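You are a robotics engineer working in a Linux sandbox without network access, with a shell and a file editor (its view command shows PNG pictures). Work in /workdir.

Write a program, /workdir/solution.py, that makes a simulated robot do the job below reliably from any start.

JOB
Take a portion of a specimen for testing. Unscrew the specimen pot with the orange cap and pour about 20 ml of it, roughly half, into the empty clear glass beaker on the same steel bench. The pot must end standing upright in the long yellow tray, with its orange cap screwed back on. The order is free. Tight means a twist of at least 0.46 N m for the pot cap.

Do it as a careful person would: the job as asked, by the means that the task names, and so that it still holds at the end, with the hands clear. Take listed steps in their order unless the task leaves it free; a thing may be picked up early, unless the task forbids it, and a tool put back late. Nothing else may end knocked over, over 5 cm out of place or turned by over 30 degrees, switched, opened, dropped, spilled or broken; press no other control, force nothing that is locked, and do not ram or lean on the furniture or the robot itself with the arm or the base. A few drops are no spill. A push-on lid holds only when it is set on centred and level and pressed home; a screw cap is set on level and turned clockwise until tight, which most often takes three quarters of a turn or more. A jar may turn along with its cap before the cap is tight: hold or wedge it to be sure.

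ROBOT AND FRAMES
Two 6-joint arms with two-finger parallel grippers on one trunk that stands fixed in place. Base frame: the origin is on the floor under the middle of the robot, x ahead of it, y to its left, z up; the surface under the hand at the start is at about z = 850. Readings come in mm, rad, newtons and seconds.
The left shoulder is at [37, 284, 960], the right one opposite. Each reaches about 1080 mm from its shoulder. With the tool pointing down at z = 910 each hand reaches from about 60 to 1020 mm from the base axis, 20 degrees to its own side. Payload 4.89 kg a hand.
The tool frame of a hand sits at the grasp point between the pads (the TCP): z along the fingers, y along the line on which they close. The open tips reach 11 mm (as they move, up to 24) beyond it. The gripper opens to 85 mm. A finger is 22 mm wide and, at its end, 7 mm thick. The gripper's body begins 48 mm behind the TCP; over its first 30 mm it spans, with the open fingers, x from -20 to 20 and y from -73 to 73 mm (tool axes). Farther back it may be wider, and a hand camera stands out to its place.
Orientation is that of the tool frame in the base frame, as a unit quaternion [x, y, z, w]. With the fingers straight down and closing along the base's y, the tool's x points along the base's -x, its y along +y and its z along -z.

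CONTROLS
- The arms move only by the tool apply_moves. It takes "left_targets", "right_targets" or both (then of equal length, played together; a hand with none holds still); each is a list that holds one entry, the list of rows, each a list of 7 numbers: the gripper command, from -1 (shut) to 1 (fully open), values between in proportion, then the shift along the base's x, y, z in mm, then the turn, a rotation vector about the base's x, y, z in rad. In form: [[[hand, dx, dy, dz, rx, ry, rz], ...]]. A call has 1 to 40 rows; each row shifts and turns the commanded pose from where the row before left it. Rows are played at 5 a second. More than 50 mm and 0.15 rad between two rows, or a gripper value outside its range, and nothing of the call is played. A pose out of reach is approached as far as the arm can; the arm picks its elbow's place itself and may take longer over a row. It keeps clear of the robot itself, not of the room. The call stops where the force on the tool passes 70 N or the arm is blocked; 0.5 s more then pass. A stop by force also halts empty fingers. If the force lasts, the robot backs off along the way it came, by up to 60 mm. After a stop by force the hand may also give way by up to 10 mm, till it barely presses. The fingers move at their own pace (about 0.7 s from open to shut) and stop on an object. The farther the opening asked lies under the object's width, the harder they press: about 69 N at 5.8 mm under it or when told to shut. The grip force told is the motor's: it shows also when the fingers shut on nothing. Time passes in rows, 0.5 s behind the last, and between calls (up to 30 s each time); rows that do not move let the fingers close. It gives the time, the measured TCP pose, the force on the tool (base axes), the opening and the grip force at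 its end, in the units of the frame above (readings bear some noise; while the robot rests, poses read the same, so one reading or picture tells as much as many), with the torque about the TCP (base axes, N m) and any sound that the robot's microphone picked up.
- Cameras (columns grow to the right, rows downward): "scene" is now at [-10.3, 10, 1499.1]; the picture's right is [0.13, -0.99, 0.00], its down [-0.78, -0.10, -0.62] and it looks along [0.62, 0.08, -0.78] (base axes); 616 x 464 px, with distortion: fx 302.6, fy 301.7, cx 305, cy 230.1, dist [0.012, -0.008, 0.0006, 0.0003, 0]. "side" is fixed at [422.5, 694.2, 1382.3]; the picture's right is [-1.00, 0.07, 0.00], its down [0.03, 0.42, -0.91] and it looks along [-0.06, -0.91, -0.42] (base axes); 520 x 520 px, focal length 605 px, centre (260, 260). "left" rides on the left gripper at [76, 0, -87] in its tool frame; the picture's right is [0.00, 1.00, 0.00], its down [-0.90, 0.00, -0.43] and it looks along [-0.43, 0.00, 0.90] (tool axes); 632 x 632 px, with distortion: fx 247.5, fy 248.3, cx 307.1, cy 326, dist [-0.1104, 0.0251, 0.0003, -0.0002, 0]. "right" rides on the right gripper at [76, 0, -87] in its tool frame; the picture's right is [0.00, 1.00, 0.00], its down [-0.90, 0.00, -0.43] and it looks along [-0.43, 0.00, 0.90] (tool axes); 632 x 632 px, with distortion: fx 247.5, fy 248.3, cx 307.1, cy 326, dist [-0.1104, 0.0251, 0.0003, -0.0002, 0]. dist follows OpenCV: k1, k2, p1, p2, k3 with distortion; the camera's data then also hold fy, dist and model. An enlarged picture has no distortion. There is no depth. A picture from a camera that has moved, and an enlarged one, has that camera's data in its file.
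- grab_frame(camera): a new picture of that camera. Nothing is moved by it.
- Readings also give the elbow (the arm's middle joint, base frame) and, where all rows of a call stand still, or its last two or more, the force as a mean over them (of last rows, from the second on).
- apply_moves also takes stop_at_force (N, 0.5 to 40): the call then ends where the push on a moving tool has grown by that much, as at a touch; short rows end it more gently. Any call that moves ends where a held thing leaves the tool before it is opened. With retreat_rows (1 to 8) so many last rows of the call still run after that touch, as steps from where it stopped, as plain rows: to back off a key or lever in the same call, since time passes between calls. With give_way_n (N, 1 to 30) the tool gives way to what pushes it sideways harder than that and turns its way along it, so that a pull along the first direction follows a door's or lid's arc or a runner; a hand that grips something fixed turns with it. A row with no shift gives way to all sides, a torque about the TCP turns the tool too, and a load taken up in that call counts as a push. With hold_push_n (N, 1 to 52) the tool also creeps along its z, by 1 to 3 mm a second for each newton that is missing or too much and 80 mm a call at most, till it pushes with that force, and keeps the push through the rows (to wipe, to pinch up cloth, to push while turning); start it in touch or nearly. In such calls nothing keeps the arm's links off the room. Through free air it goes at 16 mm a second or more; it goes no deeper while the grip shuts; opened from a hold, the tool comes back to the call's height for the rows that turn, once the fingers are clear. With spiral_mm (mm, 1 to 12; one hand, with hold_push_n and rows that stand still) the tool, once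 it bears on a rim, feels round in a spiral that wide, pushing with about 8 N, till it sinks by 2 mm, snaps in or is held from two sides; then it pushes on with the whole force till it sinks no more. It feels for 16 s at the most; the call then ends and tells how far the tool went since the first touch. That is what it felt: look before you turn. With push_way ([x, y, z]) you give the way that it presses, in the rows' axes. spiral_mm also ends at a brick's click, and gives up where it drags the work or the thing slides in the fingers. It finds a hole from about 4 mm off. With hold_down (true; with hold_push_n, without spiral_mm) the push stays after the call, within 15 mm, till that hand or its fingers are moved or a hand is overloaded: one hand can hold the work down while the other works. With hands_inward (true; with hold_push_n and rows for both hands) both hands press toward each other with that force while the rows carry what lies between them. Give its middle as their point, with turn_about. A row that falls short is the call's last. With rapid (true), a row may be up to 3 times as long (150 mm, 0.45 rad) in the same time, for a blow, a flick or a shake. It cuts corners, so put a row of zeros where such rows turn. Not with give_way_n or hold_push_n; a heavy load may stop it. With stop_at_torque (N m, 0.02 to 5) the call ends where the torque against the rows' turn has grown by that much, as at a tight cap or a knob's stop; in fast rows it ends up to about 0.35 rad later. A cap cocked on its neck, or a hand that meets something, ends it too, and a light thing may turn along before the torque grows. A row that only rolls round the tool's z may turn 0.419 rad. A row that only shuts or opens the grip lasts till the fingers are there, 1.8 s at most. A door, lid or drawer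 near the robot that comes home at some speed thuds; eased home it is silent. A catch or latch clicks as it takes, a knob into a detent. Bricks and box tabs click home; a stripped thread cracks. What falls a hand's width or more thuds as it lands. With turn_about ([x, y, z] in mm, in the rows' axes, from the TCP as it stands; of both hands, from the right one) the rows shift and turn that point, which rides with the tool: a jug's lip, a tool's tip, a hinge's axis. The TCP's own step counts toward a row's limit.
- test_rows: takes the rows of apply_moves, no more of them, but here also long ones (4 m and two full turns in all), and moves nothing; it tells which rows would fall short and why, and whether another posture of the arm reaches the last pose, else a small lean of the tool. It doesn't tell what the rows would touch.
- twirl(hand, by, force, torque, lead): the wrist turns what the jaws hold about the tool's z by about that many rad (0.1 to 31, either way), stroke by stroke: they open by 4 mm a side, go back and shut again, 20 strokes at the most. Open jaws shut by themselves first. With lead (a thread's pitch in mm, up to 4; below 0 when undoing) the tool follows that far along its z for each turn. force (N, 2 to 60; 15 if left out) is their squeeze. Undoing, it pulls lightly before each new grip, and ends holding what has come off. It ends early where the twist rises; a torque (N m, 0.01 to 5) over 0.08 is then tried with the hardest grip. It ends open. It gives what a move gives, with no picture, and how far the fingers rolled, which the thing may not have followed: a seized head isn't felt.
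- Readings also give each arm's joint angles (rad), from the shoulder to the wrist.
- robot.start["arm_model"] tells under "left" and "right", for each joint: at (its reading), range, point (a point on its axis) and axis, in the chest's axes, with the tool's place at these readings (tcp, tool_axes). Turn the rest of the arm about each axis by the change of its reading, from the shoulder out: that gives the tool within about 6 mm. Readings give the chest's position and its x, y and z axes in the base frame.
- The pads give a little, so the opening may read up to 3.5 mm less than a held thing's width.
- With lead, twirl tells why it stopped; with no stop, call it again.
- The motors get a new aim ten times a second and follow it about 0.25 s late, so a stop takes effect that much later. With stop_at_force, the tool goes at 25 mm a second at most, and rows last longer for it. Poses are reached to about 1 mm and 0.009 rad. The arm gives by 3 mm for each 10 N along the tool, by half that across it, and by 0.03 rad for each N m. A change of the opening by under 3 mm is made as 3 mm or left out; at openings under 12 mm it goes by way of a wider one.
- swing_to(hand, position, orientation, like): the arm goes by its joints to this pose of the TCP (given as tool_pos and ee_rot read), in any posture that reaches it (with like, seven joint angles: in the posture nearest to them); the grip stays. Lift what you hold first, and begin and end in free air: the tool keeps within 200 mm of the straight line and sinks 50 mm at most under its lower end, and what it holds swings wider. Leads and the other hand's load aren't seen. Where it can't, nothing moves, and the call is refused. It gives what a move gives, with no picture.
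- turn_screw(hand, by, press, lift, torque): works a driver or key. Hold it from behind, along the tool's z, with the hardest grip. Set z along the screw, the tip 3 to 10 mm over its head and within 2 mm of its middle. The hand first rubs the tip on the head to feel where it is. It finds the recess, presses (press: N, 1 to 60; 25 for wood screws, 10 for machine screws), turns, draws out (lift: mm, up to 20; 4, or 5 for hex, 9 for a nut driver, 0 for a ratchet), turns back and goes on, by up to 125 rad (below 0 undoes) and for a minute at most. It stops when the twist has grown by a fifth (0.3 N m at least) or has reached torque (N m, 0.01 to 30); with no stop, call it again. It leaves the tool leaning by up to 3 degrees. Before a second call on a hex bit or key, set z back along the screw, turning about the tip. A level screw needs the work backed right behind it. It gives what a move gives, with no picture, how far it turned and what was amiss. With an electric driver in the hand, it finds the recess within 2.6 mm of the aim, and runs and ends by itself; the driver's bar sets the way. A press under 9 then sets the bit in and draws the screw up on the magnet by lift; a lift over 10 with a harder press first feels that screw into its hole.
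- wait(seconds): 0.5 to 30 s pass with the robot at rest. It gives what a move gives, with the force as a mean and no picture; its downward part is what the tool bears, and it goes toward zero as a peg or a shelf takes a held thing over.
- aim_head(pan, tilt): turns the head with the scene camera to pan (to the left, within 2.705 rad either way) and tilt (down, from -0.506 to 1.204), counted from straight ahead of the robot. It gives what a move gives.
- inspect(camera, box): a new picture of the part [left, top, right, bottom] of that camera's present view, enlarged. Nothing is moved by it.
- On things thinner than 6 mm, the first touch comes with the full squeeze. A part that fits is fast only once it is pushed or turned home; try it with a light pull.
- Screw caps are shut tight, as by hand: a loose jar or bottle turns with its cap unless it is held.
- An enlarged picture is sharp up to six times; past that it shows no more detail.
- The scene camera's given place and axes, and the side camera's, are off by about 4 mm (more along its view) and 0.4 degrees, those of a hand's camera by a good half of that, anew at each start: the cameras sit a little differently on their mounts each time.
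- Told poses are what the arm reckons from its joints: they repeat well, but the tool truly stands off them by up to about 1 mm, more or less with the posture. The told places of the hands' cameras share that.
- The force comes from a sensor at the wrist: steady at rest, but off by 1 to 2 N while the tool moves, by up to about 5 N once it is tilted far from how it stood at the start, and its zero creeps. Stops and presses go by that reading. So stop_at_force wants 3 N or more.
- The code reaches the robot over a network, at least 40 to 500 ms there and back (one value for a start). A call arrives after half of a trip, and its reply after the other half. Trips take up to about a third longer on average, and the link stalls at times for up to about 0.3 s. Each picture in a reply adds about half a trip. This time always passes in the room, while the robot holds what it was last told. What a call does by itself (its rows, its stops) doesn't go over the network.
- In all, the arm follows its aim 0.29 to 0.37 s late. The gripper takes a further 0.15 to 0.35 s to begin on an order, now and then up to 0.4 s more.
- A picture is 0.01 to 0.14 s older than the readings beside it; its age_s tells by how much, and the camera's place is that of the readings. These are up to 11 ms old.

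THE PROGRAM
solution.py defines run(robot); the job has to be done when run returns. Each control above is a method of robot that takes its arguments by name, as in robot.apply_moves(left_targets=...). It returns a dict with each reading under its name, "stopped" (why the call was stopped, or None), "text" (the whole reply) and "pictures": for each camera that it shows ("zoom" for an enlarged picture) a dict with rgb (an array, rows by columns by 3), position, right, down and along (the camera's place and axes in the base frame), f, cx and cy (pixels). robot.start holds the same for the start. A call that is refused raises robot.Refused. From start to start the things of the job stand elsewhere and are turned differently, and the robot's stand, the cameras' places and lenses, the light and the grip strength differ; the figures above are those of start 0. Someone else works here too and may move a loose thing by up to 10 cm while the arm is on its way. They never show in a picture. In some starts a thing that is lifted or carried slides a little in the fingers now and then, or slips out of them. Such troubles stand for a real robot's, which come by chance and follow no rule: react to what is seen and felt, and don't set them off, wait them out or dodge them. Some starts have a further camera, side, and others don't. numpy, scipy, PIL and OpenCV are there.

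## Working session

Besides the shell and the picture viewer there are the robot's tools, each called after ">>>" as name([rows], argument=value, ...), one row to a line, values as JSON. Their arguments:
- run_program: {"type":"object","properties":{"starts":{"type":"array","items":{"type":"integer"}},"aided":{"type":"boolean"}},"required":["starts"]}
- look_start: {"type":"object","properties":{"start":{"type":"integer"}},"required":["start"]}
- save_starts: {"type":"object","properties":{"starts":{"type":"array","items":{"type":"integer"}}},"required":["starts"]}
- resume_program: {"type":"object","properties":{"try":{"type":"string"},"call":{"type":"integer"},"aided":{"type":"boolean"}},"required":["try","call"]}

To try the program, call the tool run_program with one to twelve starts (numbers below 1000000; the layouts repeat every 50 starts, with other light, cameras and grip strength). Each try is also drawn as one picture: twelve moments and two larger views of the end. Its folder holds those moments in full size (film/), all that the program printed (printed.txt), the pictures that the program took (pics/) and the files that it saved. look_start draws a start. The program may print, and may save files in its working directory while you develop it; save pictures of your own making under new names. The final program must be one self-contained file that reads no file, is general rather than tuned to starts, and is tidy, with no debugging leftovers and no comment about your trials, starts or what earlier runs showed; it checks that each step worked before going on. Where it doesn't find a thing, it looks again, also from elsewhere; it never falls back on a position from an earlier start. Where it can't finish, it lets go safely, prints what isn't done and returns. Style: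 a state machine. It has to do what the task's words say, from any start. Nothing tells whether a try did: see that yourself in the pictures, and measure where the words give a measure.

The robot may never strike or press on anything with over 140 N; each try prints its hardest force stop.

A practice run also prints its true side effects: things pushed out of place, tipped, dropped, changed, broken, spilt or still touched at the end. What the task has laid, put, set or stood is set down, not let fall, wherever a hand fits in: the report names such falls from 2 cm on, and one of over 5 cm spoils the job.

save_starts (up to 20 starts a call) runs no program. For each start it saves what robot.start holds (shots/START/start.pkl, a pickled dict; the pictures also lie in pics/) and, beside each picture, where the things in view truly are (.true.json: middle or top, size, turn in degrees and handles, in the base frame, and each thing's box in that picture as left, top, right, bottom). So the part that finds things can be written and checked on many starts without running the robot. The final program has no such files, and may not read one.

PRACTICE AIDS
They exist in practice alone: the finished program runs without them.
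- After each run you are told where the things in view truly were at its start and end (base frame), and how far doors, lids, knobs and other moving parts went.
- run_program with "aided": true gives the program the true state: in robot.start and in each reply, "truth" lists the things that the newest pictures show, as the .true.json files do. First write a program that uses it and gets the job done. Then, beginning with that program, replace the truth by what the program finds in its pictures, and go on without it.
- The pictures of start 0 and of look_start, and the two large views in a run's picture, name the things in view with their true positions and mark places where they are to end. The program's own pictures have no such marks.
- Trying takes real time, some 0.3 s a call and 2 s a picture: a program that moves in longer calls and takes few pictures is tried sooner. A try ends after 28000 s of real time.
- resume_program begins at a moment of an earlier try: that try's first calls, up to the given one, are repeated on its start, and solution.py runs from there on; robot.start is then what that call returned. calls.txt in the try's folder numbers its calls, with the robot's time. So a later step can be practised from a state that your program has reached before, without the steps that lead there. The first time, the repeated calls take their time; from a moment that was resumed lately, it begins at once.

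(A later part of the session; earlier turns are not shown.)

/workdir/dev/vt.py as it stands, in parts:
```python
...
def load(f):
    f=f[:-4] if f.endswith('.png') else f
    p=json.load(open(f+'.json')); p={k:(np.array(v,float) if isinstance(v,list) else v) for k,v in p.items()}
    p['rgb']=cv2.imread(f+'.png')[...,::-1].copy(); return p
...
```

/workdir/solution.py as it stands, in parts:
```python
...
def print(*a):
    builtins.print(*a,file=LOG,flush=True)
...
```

View /workdir/view/a.png

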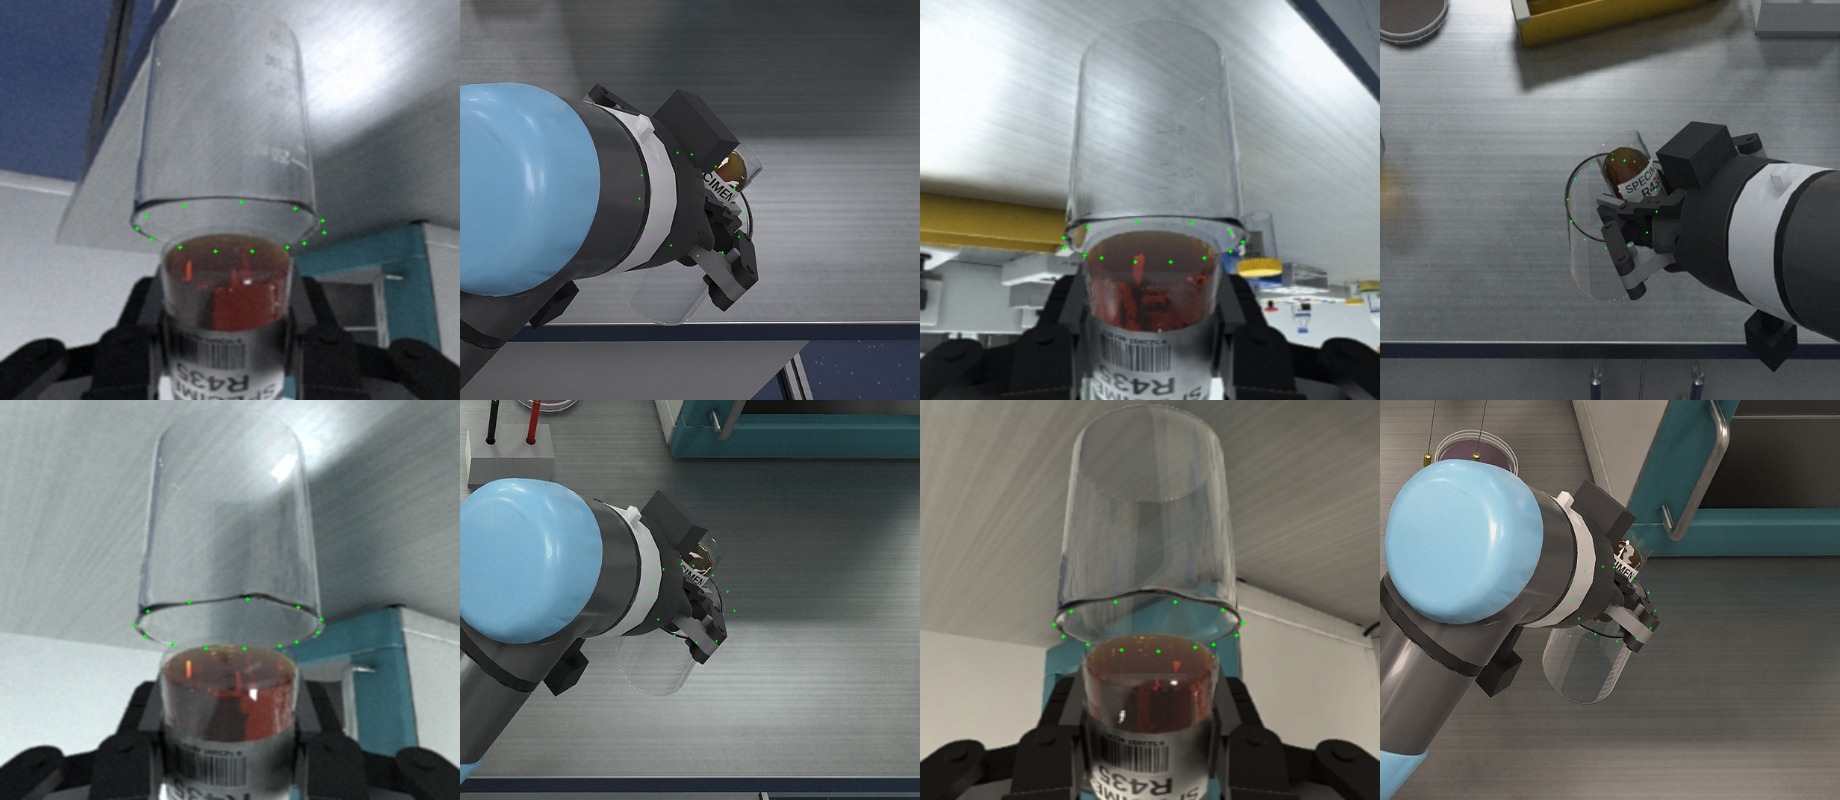

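```bash
cd /workdir
python3 - <<'E'
import pickle,numpy as np
s=pickle.load(open('/workdir/shots/2/start.pkl','rb'))
print(s['arm_model']['right']); print(s['chest position'],s['chest axes'],s['right_joint angles'],s['right_tool_pos'])
print([ (n,pickle.load(open(f'/workdir/shots/{n}/start.pkl','rb'))['chest position']) for n in range(0,40,6)])
E
grep -h "" runs/012_start13/log.txt | sed -n 1,30p | cut -c1-170
```

```text
{'at': [0.33528, -0.06353, 0.0, 1.50762, 1.44443, 1.57132, 0.33441], 'range': [[-2.96706, 2.96706], [-1.65806, 1.95477], [0.0, 0.0], [0.03491, 2.86234], [-1.15192, 4.76475], [-2.96706, 2.96706], [-3.05433, 3.05433]], 'point': [[60.0, -420.0, 0.0], [14.6, -289.7, 0.0], [14.6, -289.7, 0.0], [32.2, -422.3, 424.1], [399.4, -294.3, 473.7], [357.6, -174.4, 473.7], [452.1, -141.5, 373.7]], 'axis': [[0.0, 0.0, 1.0], [-0.3291, 0.9443, 0.0], [0.0, 0.0, 0.0], [-0.3291, 0.9443, 0.0], [0.3291, -0.9443, 0.0], [-0.9443, -0.3291, -0.0004], [0.0005, -0.0003, -1.0]], 'slides': [False, False, False, False, False, False, False], 'tcp': [452.2, -141.5, 231.7], 'tool_axes': [[-1.0, -0.001, -0.0005], [-0.001, 1.0, -0.0003], [0.0005, -0.0003, -1.0]]}
[0.1, 0.1, 960.1] [[1.0, 0.0, 0.0], [0.0, 1.0, 0.0], [0.0, 0.0, 1.0]] [0.335, -0.063, 0.0, 1.508, 1.445, 1.571, 0.335] [452.1, -141.4, 1191.6]
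[(0, [-0.1, 0.1, 960.1]), (6, [0.0, -0.0, 960.1]), (12, [-0.2, -0.0, 959.9]), (18, [0.0, -0.1, 959.9]), (24, [-0.0, -0.0, 960.1]), (30, [-0.0, -0.2, 960.0]), (36, [0.0, -0.1, 959.9])]
1.2 start AT lab beaker [ 422. -276.  897.] -55.0
1.2 start AT drip tray [474.  26. 854.] -3.0
holder left [395. 100. 884.] [ 422. -276.  897.] variant 2
16.9 grip IN right pot  [-0.5, 0.9, 10.0] tilt 0 (hand 0.1) yaw 90 41.5 56.2
44.7 hold IN left spec [-5.8, 0.2, -0.2] tilt 0 (hand 0.2) yaw -150 34.5 56.8
54.2 opencap IN right pot  [1.0, -0.3, 11.0] tilt 0 (hand 0.2) yaw -150 41.2 57.2
break [0.06, -0.06, -0.86] 57.0
TOP spec [-5.6, 0.6, -1.4] tilt 42 (hand 42.2) yaw -130
109.4 seat [] stopped in row 4 (right hand): the force on the tool changed by as much as was asked; the commanded pose now l
STOPPED stopped in row 4 (right hand): the force on the tool changed by as much as was asked; the commanded pose now lies on the row's line, as far along as the tool got
touch [-0.2 -0.2  8.4]  spec[390, 3, 1173] y-132 t0 z[1139, 1207] pot [390, 0, 1216] y-177 t0 z[1210, 1223]
120.0 seat [] stopped in row 3 (right hand): it sank and bears again, or is held from two sides; the commanded pose is now t
STOPPED stopped in row 3 (right hand): it sank and bears again, or is held from two sides; the commanded pose is now the measured one
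spiral [-0.3  2.7 -2.7] [-0.5, 2.5, -6.4]  spec[389, 3, 1172] y-132 t0 z[1138, 1206] pot [390, 3, 1205] y-178 t0 z[1199, 1212]
127.4 screw [] stopped in row 34 (right hand): the torque grew by the amount asked; the commanded pose is now the measured on
STOPPED stopped in row 34 (right hand): the torque grew by the amount asked; the commanded pose is now the measured one
screw [-0.3  1.9 -6.4] 1.508 [-0.07, 0.1, -0.45]  spec[389, 3, 1171] y-131 t0 z[1137, 1205] pot [389, 3, 1202] y-70 t0 z[1195, 1208]
  tq 1.532 0.23  spec[389, 3, 1171] y-132 t0 z[1137, 1205] pot [389, 3, 1202] y-71 t0 z[1195, 1208]
  tq 1.59 0.5  spec[389, 3, 1171] y-133 t0 z[1137, 1205] pot [389, 3, 1202] y-75 t0 z[1195, 1208]
  tq 1.642 0.6  spec[389, 3, 1171] y-133 t0 z[1137, 1205] pot [389, 3, 1201] y-77 t0 z[1195, 1208]
  tq 1.693 0.69  spec[389, 3, 1171] y-133 t0 z[1137, 1205] pot [389, 3, 1201] y-80 t0 z[1195, 1208]
  tq 1.74 0.79  spec[389, 3, 1171] y-133 t0 z[1137, 1205] pot [389, 3, 1201] y-83 t0 z[1195, 1208]
138.9 release IN right pot  [-1.1, -0.4, 11.4] tilt 0 (hand 0.6) yaw -81 40.9 57.2
171.0 place [] stopped in row 19 (right hand): the force on the tool changed by as much as was asked; the commanded pose now 
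STOPPED stopped in row 19 (right hand): the force on the tool changed by as much as was asked; the commanded pose now lies on the row's line, as far along as the tool got
placed [474.4  26.7 929.6]  spec[475, 27, 888] y-169 t0 z[854, 922] pot [475, 28, 919] y-118 t0 z[912, 925]
```

```bash
cd /workdir && ls . dev runs && cat dev/vision.py
```

```text
.:
dev
pics
runs
shots
solution.py
start0
view

dev:
c1.py
ds.py
e1.py
e2.py
e3.py
e4.py
e5.py
e6.py
e7.py
e8.py
e9.py
g1.py
g2.py
lib.py
mont.py
t_bk.py
t_cap.py
t_lab.py
t_lev.py
t_lev2.py
t_v.py
vision.py
vt.py

runs:
003_start0
004_start0
005_start0
006_start0
007_start0
008_start0
009_start1
009_start5
010_start5
011_start2
011_start3
011_start4
011_start6
011_start7
011_start8
012_start10
012_start11
012_start12
012_start13
012_start14
012_start15
012_start16
012_start17
012_start18
012_start19
012_start20
012_start21
import cv2
import numpy as np
from scipy.optimize import least_squares, minimize
from scipy.spatial.transform import Rotation

# Sizes of the things (mm). Heights on the pot count from its foot.
BENCH_Z = 850.0
POT_HEIGHT, POT_RADIUS, POT_FLOOR = 68.0, 17.6, 3.4
CAP_MIDDLE = 64.5
CAP_PROFILE = ((-6.5, 20.9), (5.0, 20.9), (6.5, 19.8))  # (height from its middle, radius)
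LABEL_LOW, LABEL_HIGH = 14.0, 50.0
BEAKER_RIM_Z, BEAKER_RADIUS = BENCH_Z + 95.0, 35.5
TRAY_LENGTH, TRAY_WIDTH, TRAY_HEIGHT, TRAY_FLOOR = 228.0, 56.0, 42.0, 4.0

UP = np.array([0.0, 0.0, 1.0])


def heading(yaw):
    """Level unit vectors for one or many yaw angles."""
    return np.stack([np.cos(yaw), np.sin(yaw), np.zeros_like(yaw)], -1)


def turn(vector):
    return Rotation.from_rotvec(vector).as_matrix()


def wrap(angle, period=2 * np.pi):
    return (angle + period / 2) % period - period / 2


class View:
    """A picture with its camera's geometry in the base frame."""

    def __init__(self, picture, error=0.0):
        self.rgb = np.asarray(picture["rgb"], np.float32)
        self.origin = np.asarray(picture["position"], float) - error
        self.axes = np.array([picture["right"], picture["down"], picture["along"]], float).T
        self.focal = np.array([picture["f"], picture.get("fy") or picture["f"]], float)
        self.centre = np.array([picture["cx"], picture["cy"]], float)
        dist = picture.get("dist")
        self.dist = np.zeros(5) if dist is None else np.asarray(dist, float)

    def project(self, points):
        local = (np.asarray(points, float) - self.origin) @ self.axes
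        flat = np.clip(local[..., :2] / np.maximum(local[..., 2:], 1e-3), -9, 9)
        x, y = flat[..., 0], flat[..., 1]
        k1, k2, p1, p2, k3 = self.dist
        r2 = x * x + y * y
        gain = 1 + r2 * (k1 + r2 * (k2 + r2 * k3))
        bent = np.stack([x * gain + 2 * p1 * x * y + p2 * (r2 + 2 * x * x),
                         y * gain + 2 * p2 * x * y + p1 * (r2 + 2 * y * y)], -1)
        return np.where(r2[..., None] < 4, bent, flat) * self.focal + self.centre

    def on_plane(self, pixels, height):
        """Where the rays through the pixels meet a level plane."""
        flat = ((np.asarray(pixels, float) - self.centre) / self.focal).reshape(-1, 1, 2)
        flat = cv2.undistortPoints(flat, np.eye(3), self.dist).reshape(-1, 2)
        rays = np.c_[flat, np.ones(len(flat))] @ self.axes.T
        return self.origin + rays * (height - self.origin[2]) / np.minimum(rays[:, 2:], -1e-3)

    def sample(self, image, points, outside=None):
        """The image's values at a two-dimensional array of points in space."""
        return sample(image, self.project(points), outside)

    def scale(self, point):
        """Pixels per millimetre at a point."""
        return self.focal[0] / max((point - self.origin) @ self.axes[:, 2], 1.0)


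def sample(image, pixels, outside=None):
    border = dict(borderMode=cv2.BORDER_REPLICATE) if outside is None else dict(borderValue=(outside,) * 3)
    return cv2.remap(image, pixels.astype(np.float32), None, cv2.INTER_LINEAR, **border)


def blur(image, sigma):
    return cv2.GaussianBlur(image, (0, 0), sigma)


def colour_mask(view, hues, saturation, value):
    hue, sat, val = cv2.split(cv2.cvtColor(blur(view.rgb, 0.7) / 255, cv2.COLOR_RGB2HSV))
    return ((hue > hues[0]) & (hue < hues[1]) & (sat > saturation) & (val > value)).astype(np.uint8)


def hull_area(pixels):
    return cv2.contourArea(cv2.convexHull(pixels.reshape(-1, 2).astype(np.float32)))


# ---------------------------------------------------------------- the cap

def cap_points(centre, axes):
    around = heading(np.linspace(0, 2 * np.pi, 180, endpoint=False))
    return centre + np.concatenate([r * around + z * UP for z, r in CAP_PROFILE]) @ axes.T


def find_cap(view, height):
    """The middle of the orange cap, known to be at that height, or None."""
    mask = colour_mask(view, (9, 29), 0.45, 0.5)
    count, _, stats, middles = cv2.connectedComponentsWithStats(mask)
    best, best_misfit = None, np.log(2.0)
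    for blob in range(1, count):
        centre = view.on_plane(middles[blob], height)[0]
        area = stats[blob, cv2.CC_STAT_AREA]
        if area > 30 and np.linalg.norm(centre[:2]) < 1000:
            misfit = abs(np.log(area / (hull_area(view.project(cap_points(centre, np.eye(3)))) + 1)))
            if misfit < best_misfit:
                best, best_misfit = centre, misfit
    return best


def outline_weights(pixels, count):
    """Points spread evenly round the pixels' convex hull, as blends of them, with outward normals."""
    corners = cv2.convexHull(pixels.astype(np.float32), returnPoints=False)[:, 0]
    sides = pixels[np.roll(corners, -1)] - pixels[corners]
    lengths = np.linalg.norm(sides, axis=1) + 1e-9
    ends = np.cumsum(lengths)
    places = (np.arange(count) + 0.5) * ends[-1] / count
    side = np.searchsorted(ends, places)
    weights = np.zeros((count, len(pixels)))
    weights[np.arange(count), corners[side]] = (ends[side] - places) / lengths[side]
    weights[np.arange(count), np.roll(corners, -1)[side]] = 1 - weights.sum(1)
    normals = (sides / lengths[:, None])[side] @ [[0, -1], [1, 0]]
    return weights, normals * np.sign(np.sum(normals * (weights @ pixels - pixels.mean(0)), 1))[:, None]


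def fit_cap(view, centre, axes=np.eye(3), may_lean=False):
    """Fits the cap's outline, from a guess. Gives (middle, axes), or None if it isn't there."""
    redness = blur(view.rgb[..., 0] - view.rgb[..., 1], 1.2)
    scale = view.scale(centre)

    def pose(x):
        return centre + x[:3], axes @ turn([x[3] / 30, x[4] / 30, 0]) if may_lean else axes

    x = np.zeros(5)
    for reach in (7.0, 4.0, 2.0, 1.0, 1.0):
        pixels = view.project(cap_points(*pose(x)))
        weights, normals = outline_weights(pixels, 160)
        steps = np.linspace(-reach, reach, 81) * scale
        profile = sample(redness, (weights @ pixels)[:, None] + steps[:, None] * normals[:, None])
        fall = (profile[:, :-6] - profile[:, 6:]) * (profile[:, :-6] > 0.5 * np.median(profile[:, 0]))
        edges = weights @ pixels + steps[3 + np.argmax(fall, 1), None] * normals
        clear = fall.max(1) > 0.3 * np.median(fall.max(1))

        def misfit(y):
            gaps = np.sum((weights @ view.project(cap_points(*pose(y))) - edges) * normals, 1) / scale
            return np.r_[gaps[clear], 0.01 * y]

        x = least_squares(misfit, x, loss="cauchy", f_scale=reach / 8, max_nfev=15).x
    agreeing = np.sum(np.abs(misfit(x)[:-5]) < 0.4) / len(normals)
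    inside = view.sample(redness, 0.7 * cap_points(*pose(x))[None] + 0.3 * pose(x)[0])
    fit_cap.info = (agreeing, np.median(inside)); fit_cap.dbg = (edges, weights @ pixels); fit_cap.raw = pose(x)
    return pose(x) if agreeing > 0.55 and np.median(inside) > 45 else None


# ---------------------------------------------------------------- the pot in the holding hand

class LabelTracker:
    """Follows the pot in the fingers by the print on its label. Works in the hand's frame."""

    def __init__(self, view, foot, axes):
        """The pot stands at foot with these axes: z up its length, x out through the label."""
        self.middle = foot + axes[:, 2] * POT_HEIGHT / 2
        self.axes = axes
        self.state = np.zeros(5)  # shift along x, y, z (mm), lean about y and spin about z (degrees)
        self.prints = {step: self._unwrap(self._grey(view, step), view, self.state, step)
                       for step in (0.6, 0.25)}

    def _pose(self, state):
        axes = self.axes @ turn([0, np.radians(state[3]), 0])
        return self.middle + self.axes @ state[:3] - axes[:, 2] * POT_HEIGHT / 2, axes

    def _grey(self, view, step):
        return blur(np.log(view.rgb.mean(2) + 15), 0.8 * step * view.scale(self.middle))

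    def _unwrap(self, grey, view, state, step, margin=0):
        foot, axes = self._pose(state)
        along = np.arange(-margin, int(26 / step) + margin) * step - 13
        heights = np.arange(-margin, int((LABEL_HIGH - LABEL_LOW - 4) / step) + margin) * step + LABEL_LOW + 2
        around = POT_RADIUS * heading(along / POT_RADIUS + np.radians(state[4]))
        texture = view.sample(grey, foot + (around + heights[:, None, None] * UP) @ axes.T)
        return texture - blur(texture, 2.5 / step)

    def locate(self, view):
        """Gives the pot's (foot, axes), or None if its print isn't recognised."""
        step, margin = 0.6, 12
        grey = self._grey(view, step)
        guesses = []
        for shift in np.arange(-8, 8.1, 4):
            for lean in np.arange(-10, 10.1, 5):
                state = self.state + [shift, 0, 0, lean, 0]
                wide = self._unwrap(grey, view, state, step, margin)
                _, score, _, at = cv2.minMaxLoc(cv2.matchTemplate(wide, self.prints[step], cv2.TM_CCOEFF_NORMED))
                across, up = (np.array(at) - margin) * step
                guesses.append((score, state + [0, 0, up, 0, np.degrees(across / POT_RADIUS)]))
        state = max(guesses, key=lambda guess: guess[0])[1]
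        for step, wanted in self.prints.items():
            grey = self._grey(view, step)
            wanted = wanted / np.linalg.norm(wanted)

            def misfit(x):
                seen = self._unwrap(grey, view, x, step)
                return (seen / (np.linalg.norm(seen) + 1e-6) - wanted).ravel()

            for _ in range(8):
                slopes = np.stack([(misfit(state + d) - misfit(state - d)) / 0.2 for d in np.eye(5) * 0.1], 1)
                state = state - np.clip(np.linalg.lstsq(slopes, misfit(state), rcond=None)[0], -2, 2)
        self.info = 1 - np.sum(misfit(state) ** 2) / 2
        if self.info < 0.7:
            return None
        self.state = state
        return self._pose(state)


# ---------------------------------------------------------------- the liquid

def near_wall(view, image, foot, radius, spread, heights):
    """The side of an upright cylinder that faces the camera, unrolled, and its columns' bearings."""
    towards = view.origin - foot
    bearings = np.arctan2(towards[1], towards[0]) + np.radians(np.arange(-spread, spread + 1, 2.0))
    return view.sample(image, foot + radius * heading(bearings) + heights[:, None, None] * UP), bearings


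def steepest_fall(columns, heights, span):
    """Where the columns with the clearest fall (over 2 * span samples) have it, and its size."""
    falls = cv2.blur(columns[:-2 * span] - columns[2 * span:], (3, span))
    clearest = np.argsort(falls.max(0))[-12:]
    return np.median(heights[span + np.argmax(falls[:, clearest], 0)]), np.median(falls.max(0)[clearest])


def label_bearing(looks):
    """The label's bearing, from (view, foot, yaw) of the pot turned by these yaws, at yaw 0; or None."""
    blues, bearings = [], []
    for view, foot, yaw in looks:
        wall, seen = near_wall(view, view.rgb[..., 2], foot, POT_RADIUS, 58, np.arange(16, 23, 0.25))
        blues.append(np.log(np.percentile(wall, 80, axis=0) + 10))
        bearings.append(seen - yaw)
    blues, bearings = np.concatenate(blues), np.concatenate(bearings)
    dark, light = np.percentile(blues, [15, 88])
    if light - dark < 0.4:
        return None
    paper = np.where(blues > (dark + light) / 2, 1, -1)
    candidates = np.radians(np.arange(0, 360, 2.0))
    scores = np.where(np.abs(wrap(bearings - candidates[:, None])) < np.radians(70), 1, -1) @ paper
    return float(np.angle(np.exp(1j * candidates[scores == scores.max()]).sum()))


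def liquid_level(view, foot, label):
    """The liquid's height in the upright, capped pot whose label has that bearing; or None."""
    edge = CAP_MIDDLE + CAP_PROFILE[0][0]
    heights = np.arange(edge - 6, edge + 6, 0.1)
    wall, _ = near_wall(view, view.rgb[..., 1] - view.rgb[..., 0], foot, CAP_PROFILE[0][1], 64, heights)
    seen_edge, contrast = steepest_fall(wall, heights, 5)
    if contrast < 25:
        return None
    foot = foot + (seen_edge - edge) * UP
    heights = np.arange(8, edge - 0.5, 0.1)
    wall, bearings = near_wall(view, np.log(view.rgb + 10), foot, POT_RADIUS - 1, 50, heights)
    red, _, blue = cv2.split(wall[:, np.sort(np.argsort(np.cos(bearings - label))[:18])])
    level, contrast = steepest_fall(0.5 * red - 1.5 * blue, heights, 7)
    liquid_level.info = (seen_edge - edge, contrast)
    if contrast < 0.3 or np.median((red - blue)[heights < level]) < np.min(np.median(red - blue, 1)) + 0.05:
        return None
    eye, distance = view.origin[2] - foot[2], np.linalg.norm((view.origin - foot)[:2])
    if level < eye:  # Seen from above, the liquid's outline is its far edge.
        level = eye + (level - eye) * (distance + POT_RADIUS - 3) / (distance - POT_RADIUS + 3)
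    return float(level)


POT_SLICES = np.arange(POT_FLOOR + 0.05, POT_HEIGHT, 0.1)
POT_BORE = np.where(POT_SLICES < 58, 15.85 + 0.021 * (POT_SLICES - POT_FLOOR), 16.4)
LIP_HEAD = 0.8  # The liquid comes to rest this far above the lip.


def volume_at(level):
    """Millilitres in the upright pot."""
    return np.pi * np.sum(POT_BORE[POT_SLICES < level] ** 2) * 1e-4


def level_for(volume):
    return np.interp(volume, np.cumsum(np.pi * POT_BORE ** 2) * 1e-4, POT_SLICES)


def tilt_for(volume):
    """The tilt at which the open pot keeps just that many millilitres."""
    tilts = np.radians(np.arange(88, 20, -0.25))[:, None]
    shore = POT_BORE[-1] - ((POT_HEIGHT - POT_SLICES) * np.cos(tilts) + LIP_HEAD) / np.sin(tilts)
    chord = np.clip(shore / POT_BORE, -1, 1)
    kept = np.sum(POT_BORE ** 2 * (np.arccos(chord) - chord * np.sqrt(1 - chord ** 2)), 1) * 1e-4
    return float(np.interp(volume, kept, tilts[:, 0]))


# ---------------------------------------------------------------- the beaker and the tray

def find_beaker(view, low, high):
    """The best match for the beaker's dark rim between two corners (x, y): its middle and a score."""
    step = 1.0 if max(np.subtract(high, low)) > 120 else 0.5
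    margin = int((BEAKER_RADIUS + 14) / step)
    xs, ys = (a + step * np.arange(-margin, int((b - a) / step) + margin) for a, b in zip(low, high))
    plane = np.stack(np.broadcast_arrays(xs, ys[:, None], BEAKER_RIM_Z), -1)
    scale = view.focal[0] / np.linalg.norm(plane.mean((0, 1)) - view.origin)
    shades = view.sample(blur(np.log(view.rgb + 10), max(0.5, 0.5 * scale)), plane, outside=0.0)
    grey = shades.mean(2)

    def shifted(image, offset):
        dx, dy = np.round(offset[:2] / step).astype(int) + margin
        return image[dy:dy + len(ys) - 2 * margin, dx:dx + len(xs) - 2 * margin]

    spokes = heading(np.linspace(0, 2 * np.pi, 60, endpoint=False))
    darkness = filling = 0.0
    for spoke in spokes:
        rim, beside = (np.minimum(shifted(grey, (BEAKER_RADIUS - gap) * spoke),
                                  shifted(grey, (BEAKER_RADIUS + gap) * spoke)) for gap in (0.6, 4))
        darkness = darkness + np.clip((beside - rim - 0.02) / 0.12, 0, 1)
        inside, outside = (shifted(shades, (BEAKER_RADIUS + gap) * spoke) for gap in (-10, 12))
        filling = filling + np.clip(inside - outside, -0.4, 0.4)
    # The bench shows through the beaker, while a round dish differs from what lies around it.
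    score = (darkness - np.maximum(np.abs(filling).max(2) - 0.08 * len(spokes), 0) * 1.5) / len(spokes)
    find_beaker.map = score
    _, best, _, (ix, iy) = cv2.minMaxLoc(blur(score, 0.6 / step))
    return plane[iy + margin, ix + margin], best


def tray_edges(middle, yaw):
    signs = np.array([[x, y, z] for x in np.linspace(-0.5, 0.5, 9) for y in (-0.5, 0.5) for z in (0, 1)])
    box = signs * [TRAY_LENGTH, TRAY_WIDTH, TRAY_HEIGHT]
    return np.array([middle[0], middle[1], BENCH_Z]) + box @ turn(yaw * UP).T


def find_tray(view):
    """Fits a long box to the yellow areas. Gives the middle of its floor and its yaw, or None."""
    mask = cv2.morphologyEx(colour_mask(view, (31, 56), 0.42, 0.1), cv2.MORPH_CLOSE, np.ones((3, 3), np.uint8))
    count, labels, stats, _ = cv2.connectedComponentsWithStats(mask)
    best, best_overlap = None, 0.62
    for blob in 1 + np.argsort(-stats[1:, cv2.CC_STAT_AREA])[:4]:
        spots = view.on_plane(np.argwhere(labels == blob)[:, ::-1], BENCH_Z + 0.7 * TRAY_HEIGHT)[:, :2]
        if len(spots) < 150 or np.linalg.norm(spots.mean(0)) > 1200:
            continue
        length = np.linalg.eigh(np.cov(spots.T))[1][:, 1]

        def overlap(x):
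            outline = cv2.convexHull(view.project(tray_edges(x, x[2] / 100)).astype(np.float32))
            drawn = np.zeros(mask.shape, np.uint8)
            cv2.fillConvexPoly(drawn, np.clip(outline * 16, -1e6, 1e6).astype(np.int32), 255, cv2.LINE_AA, 4)
            common = drawn[mask > 0].sum() / 255
            return common / (drawn.sum() / 255 + 1e-6 + np.sum((labels == blob) * (255 - drawn)) / 255)

        start = np.r_[spots.mean(0), 100 * np.arctan2(length[1], length[0])]
        fit = minimize(lambda x: -overlap(x), start, method="Nelder-Mead",
                       options=dict(initial_simplex=np.r_[[start], start + 10 * np.eye(3)], xatol=0.2, fatol=1e-3))
        if -fit.fun > best_overlap:
            best, best_overlap = (np.array([*fit.x[:2], BENCH_Z + TRAY_FLOOR]), fit.x[2] / 100), -fit.fun
    find_tray.info = best_overlap
    return best
```

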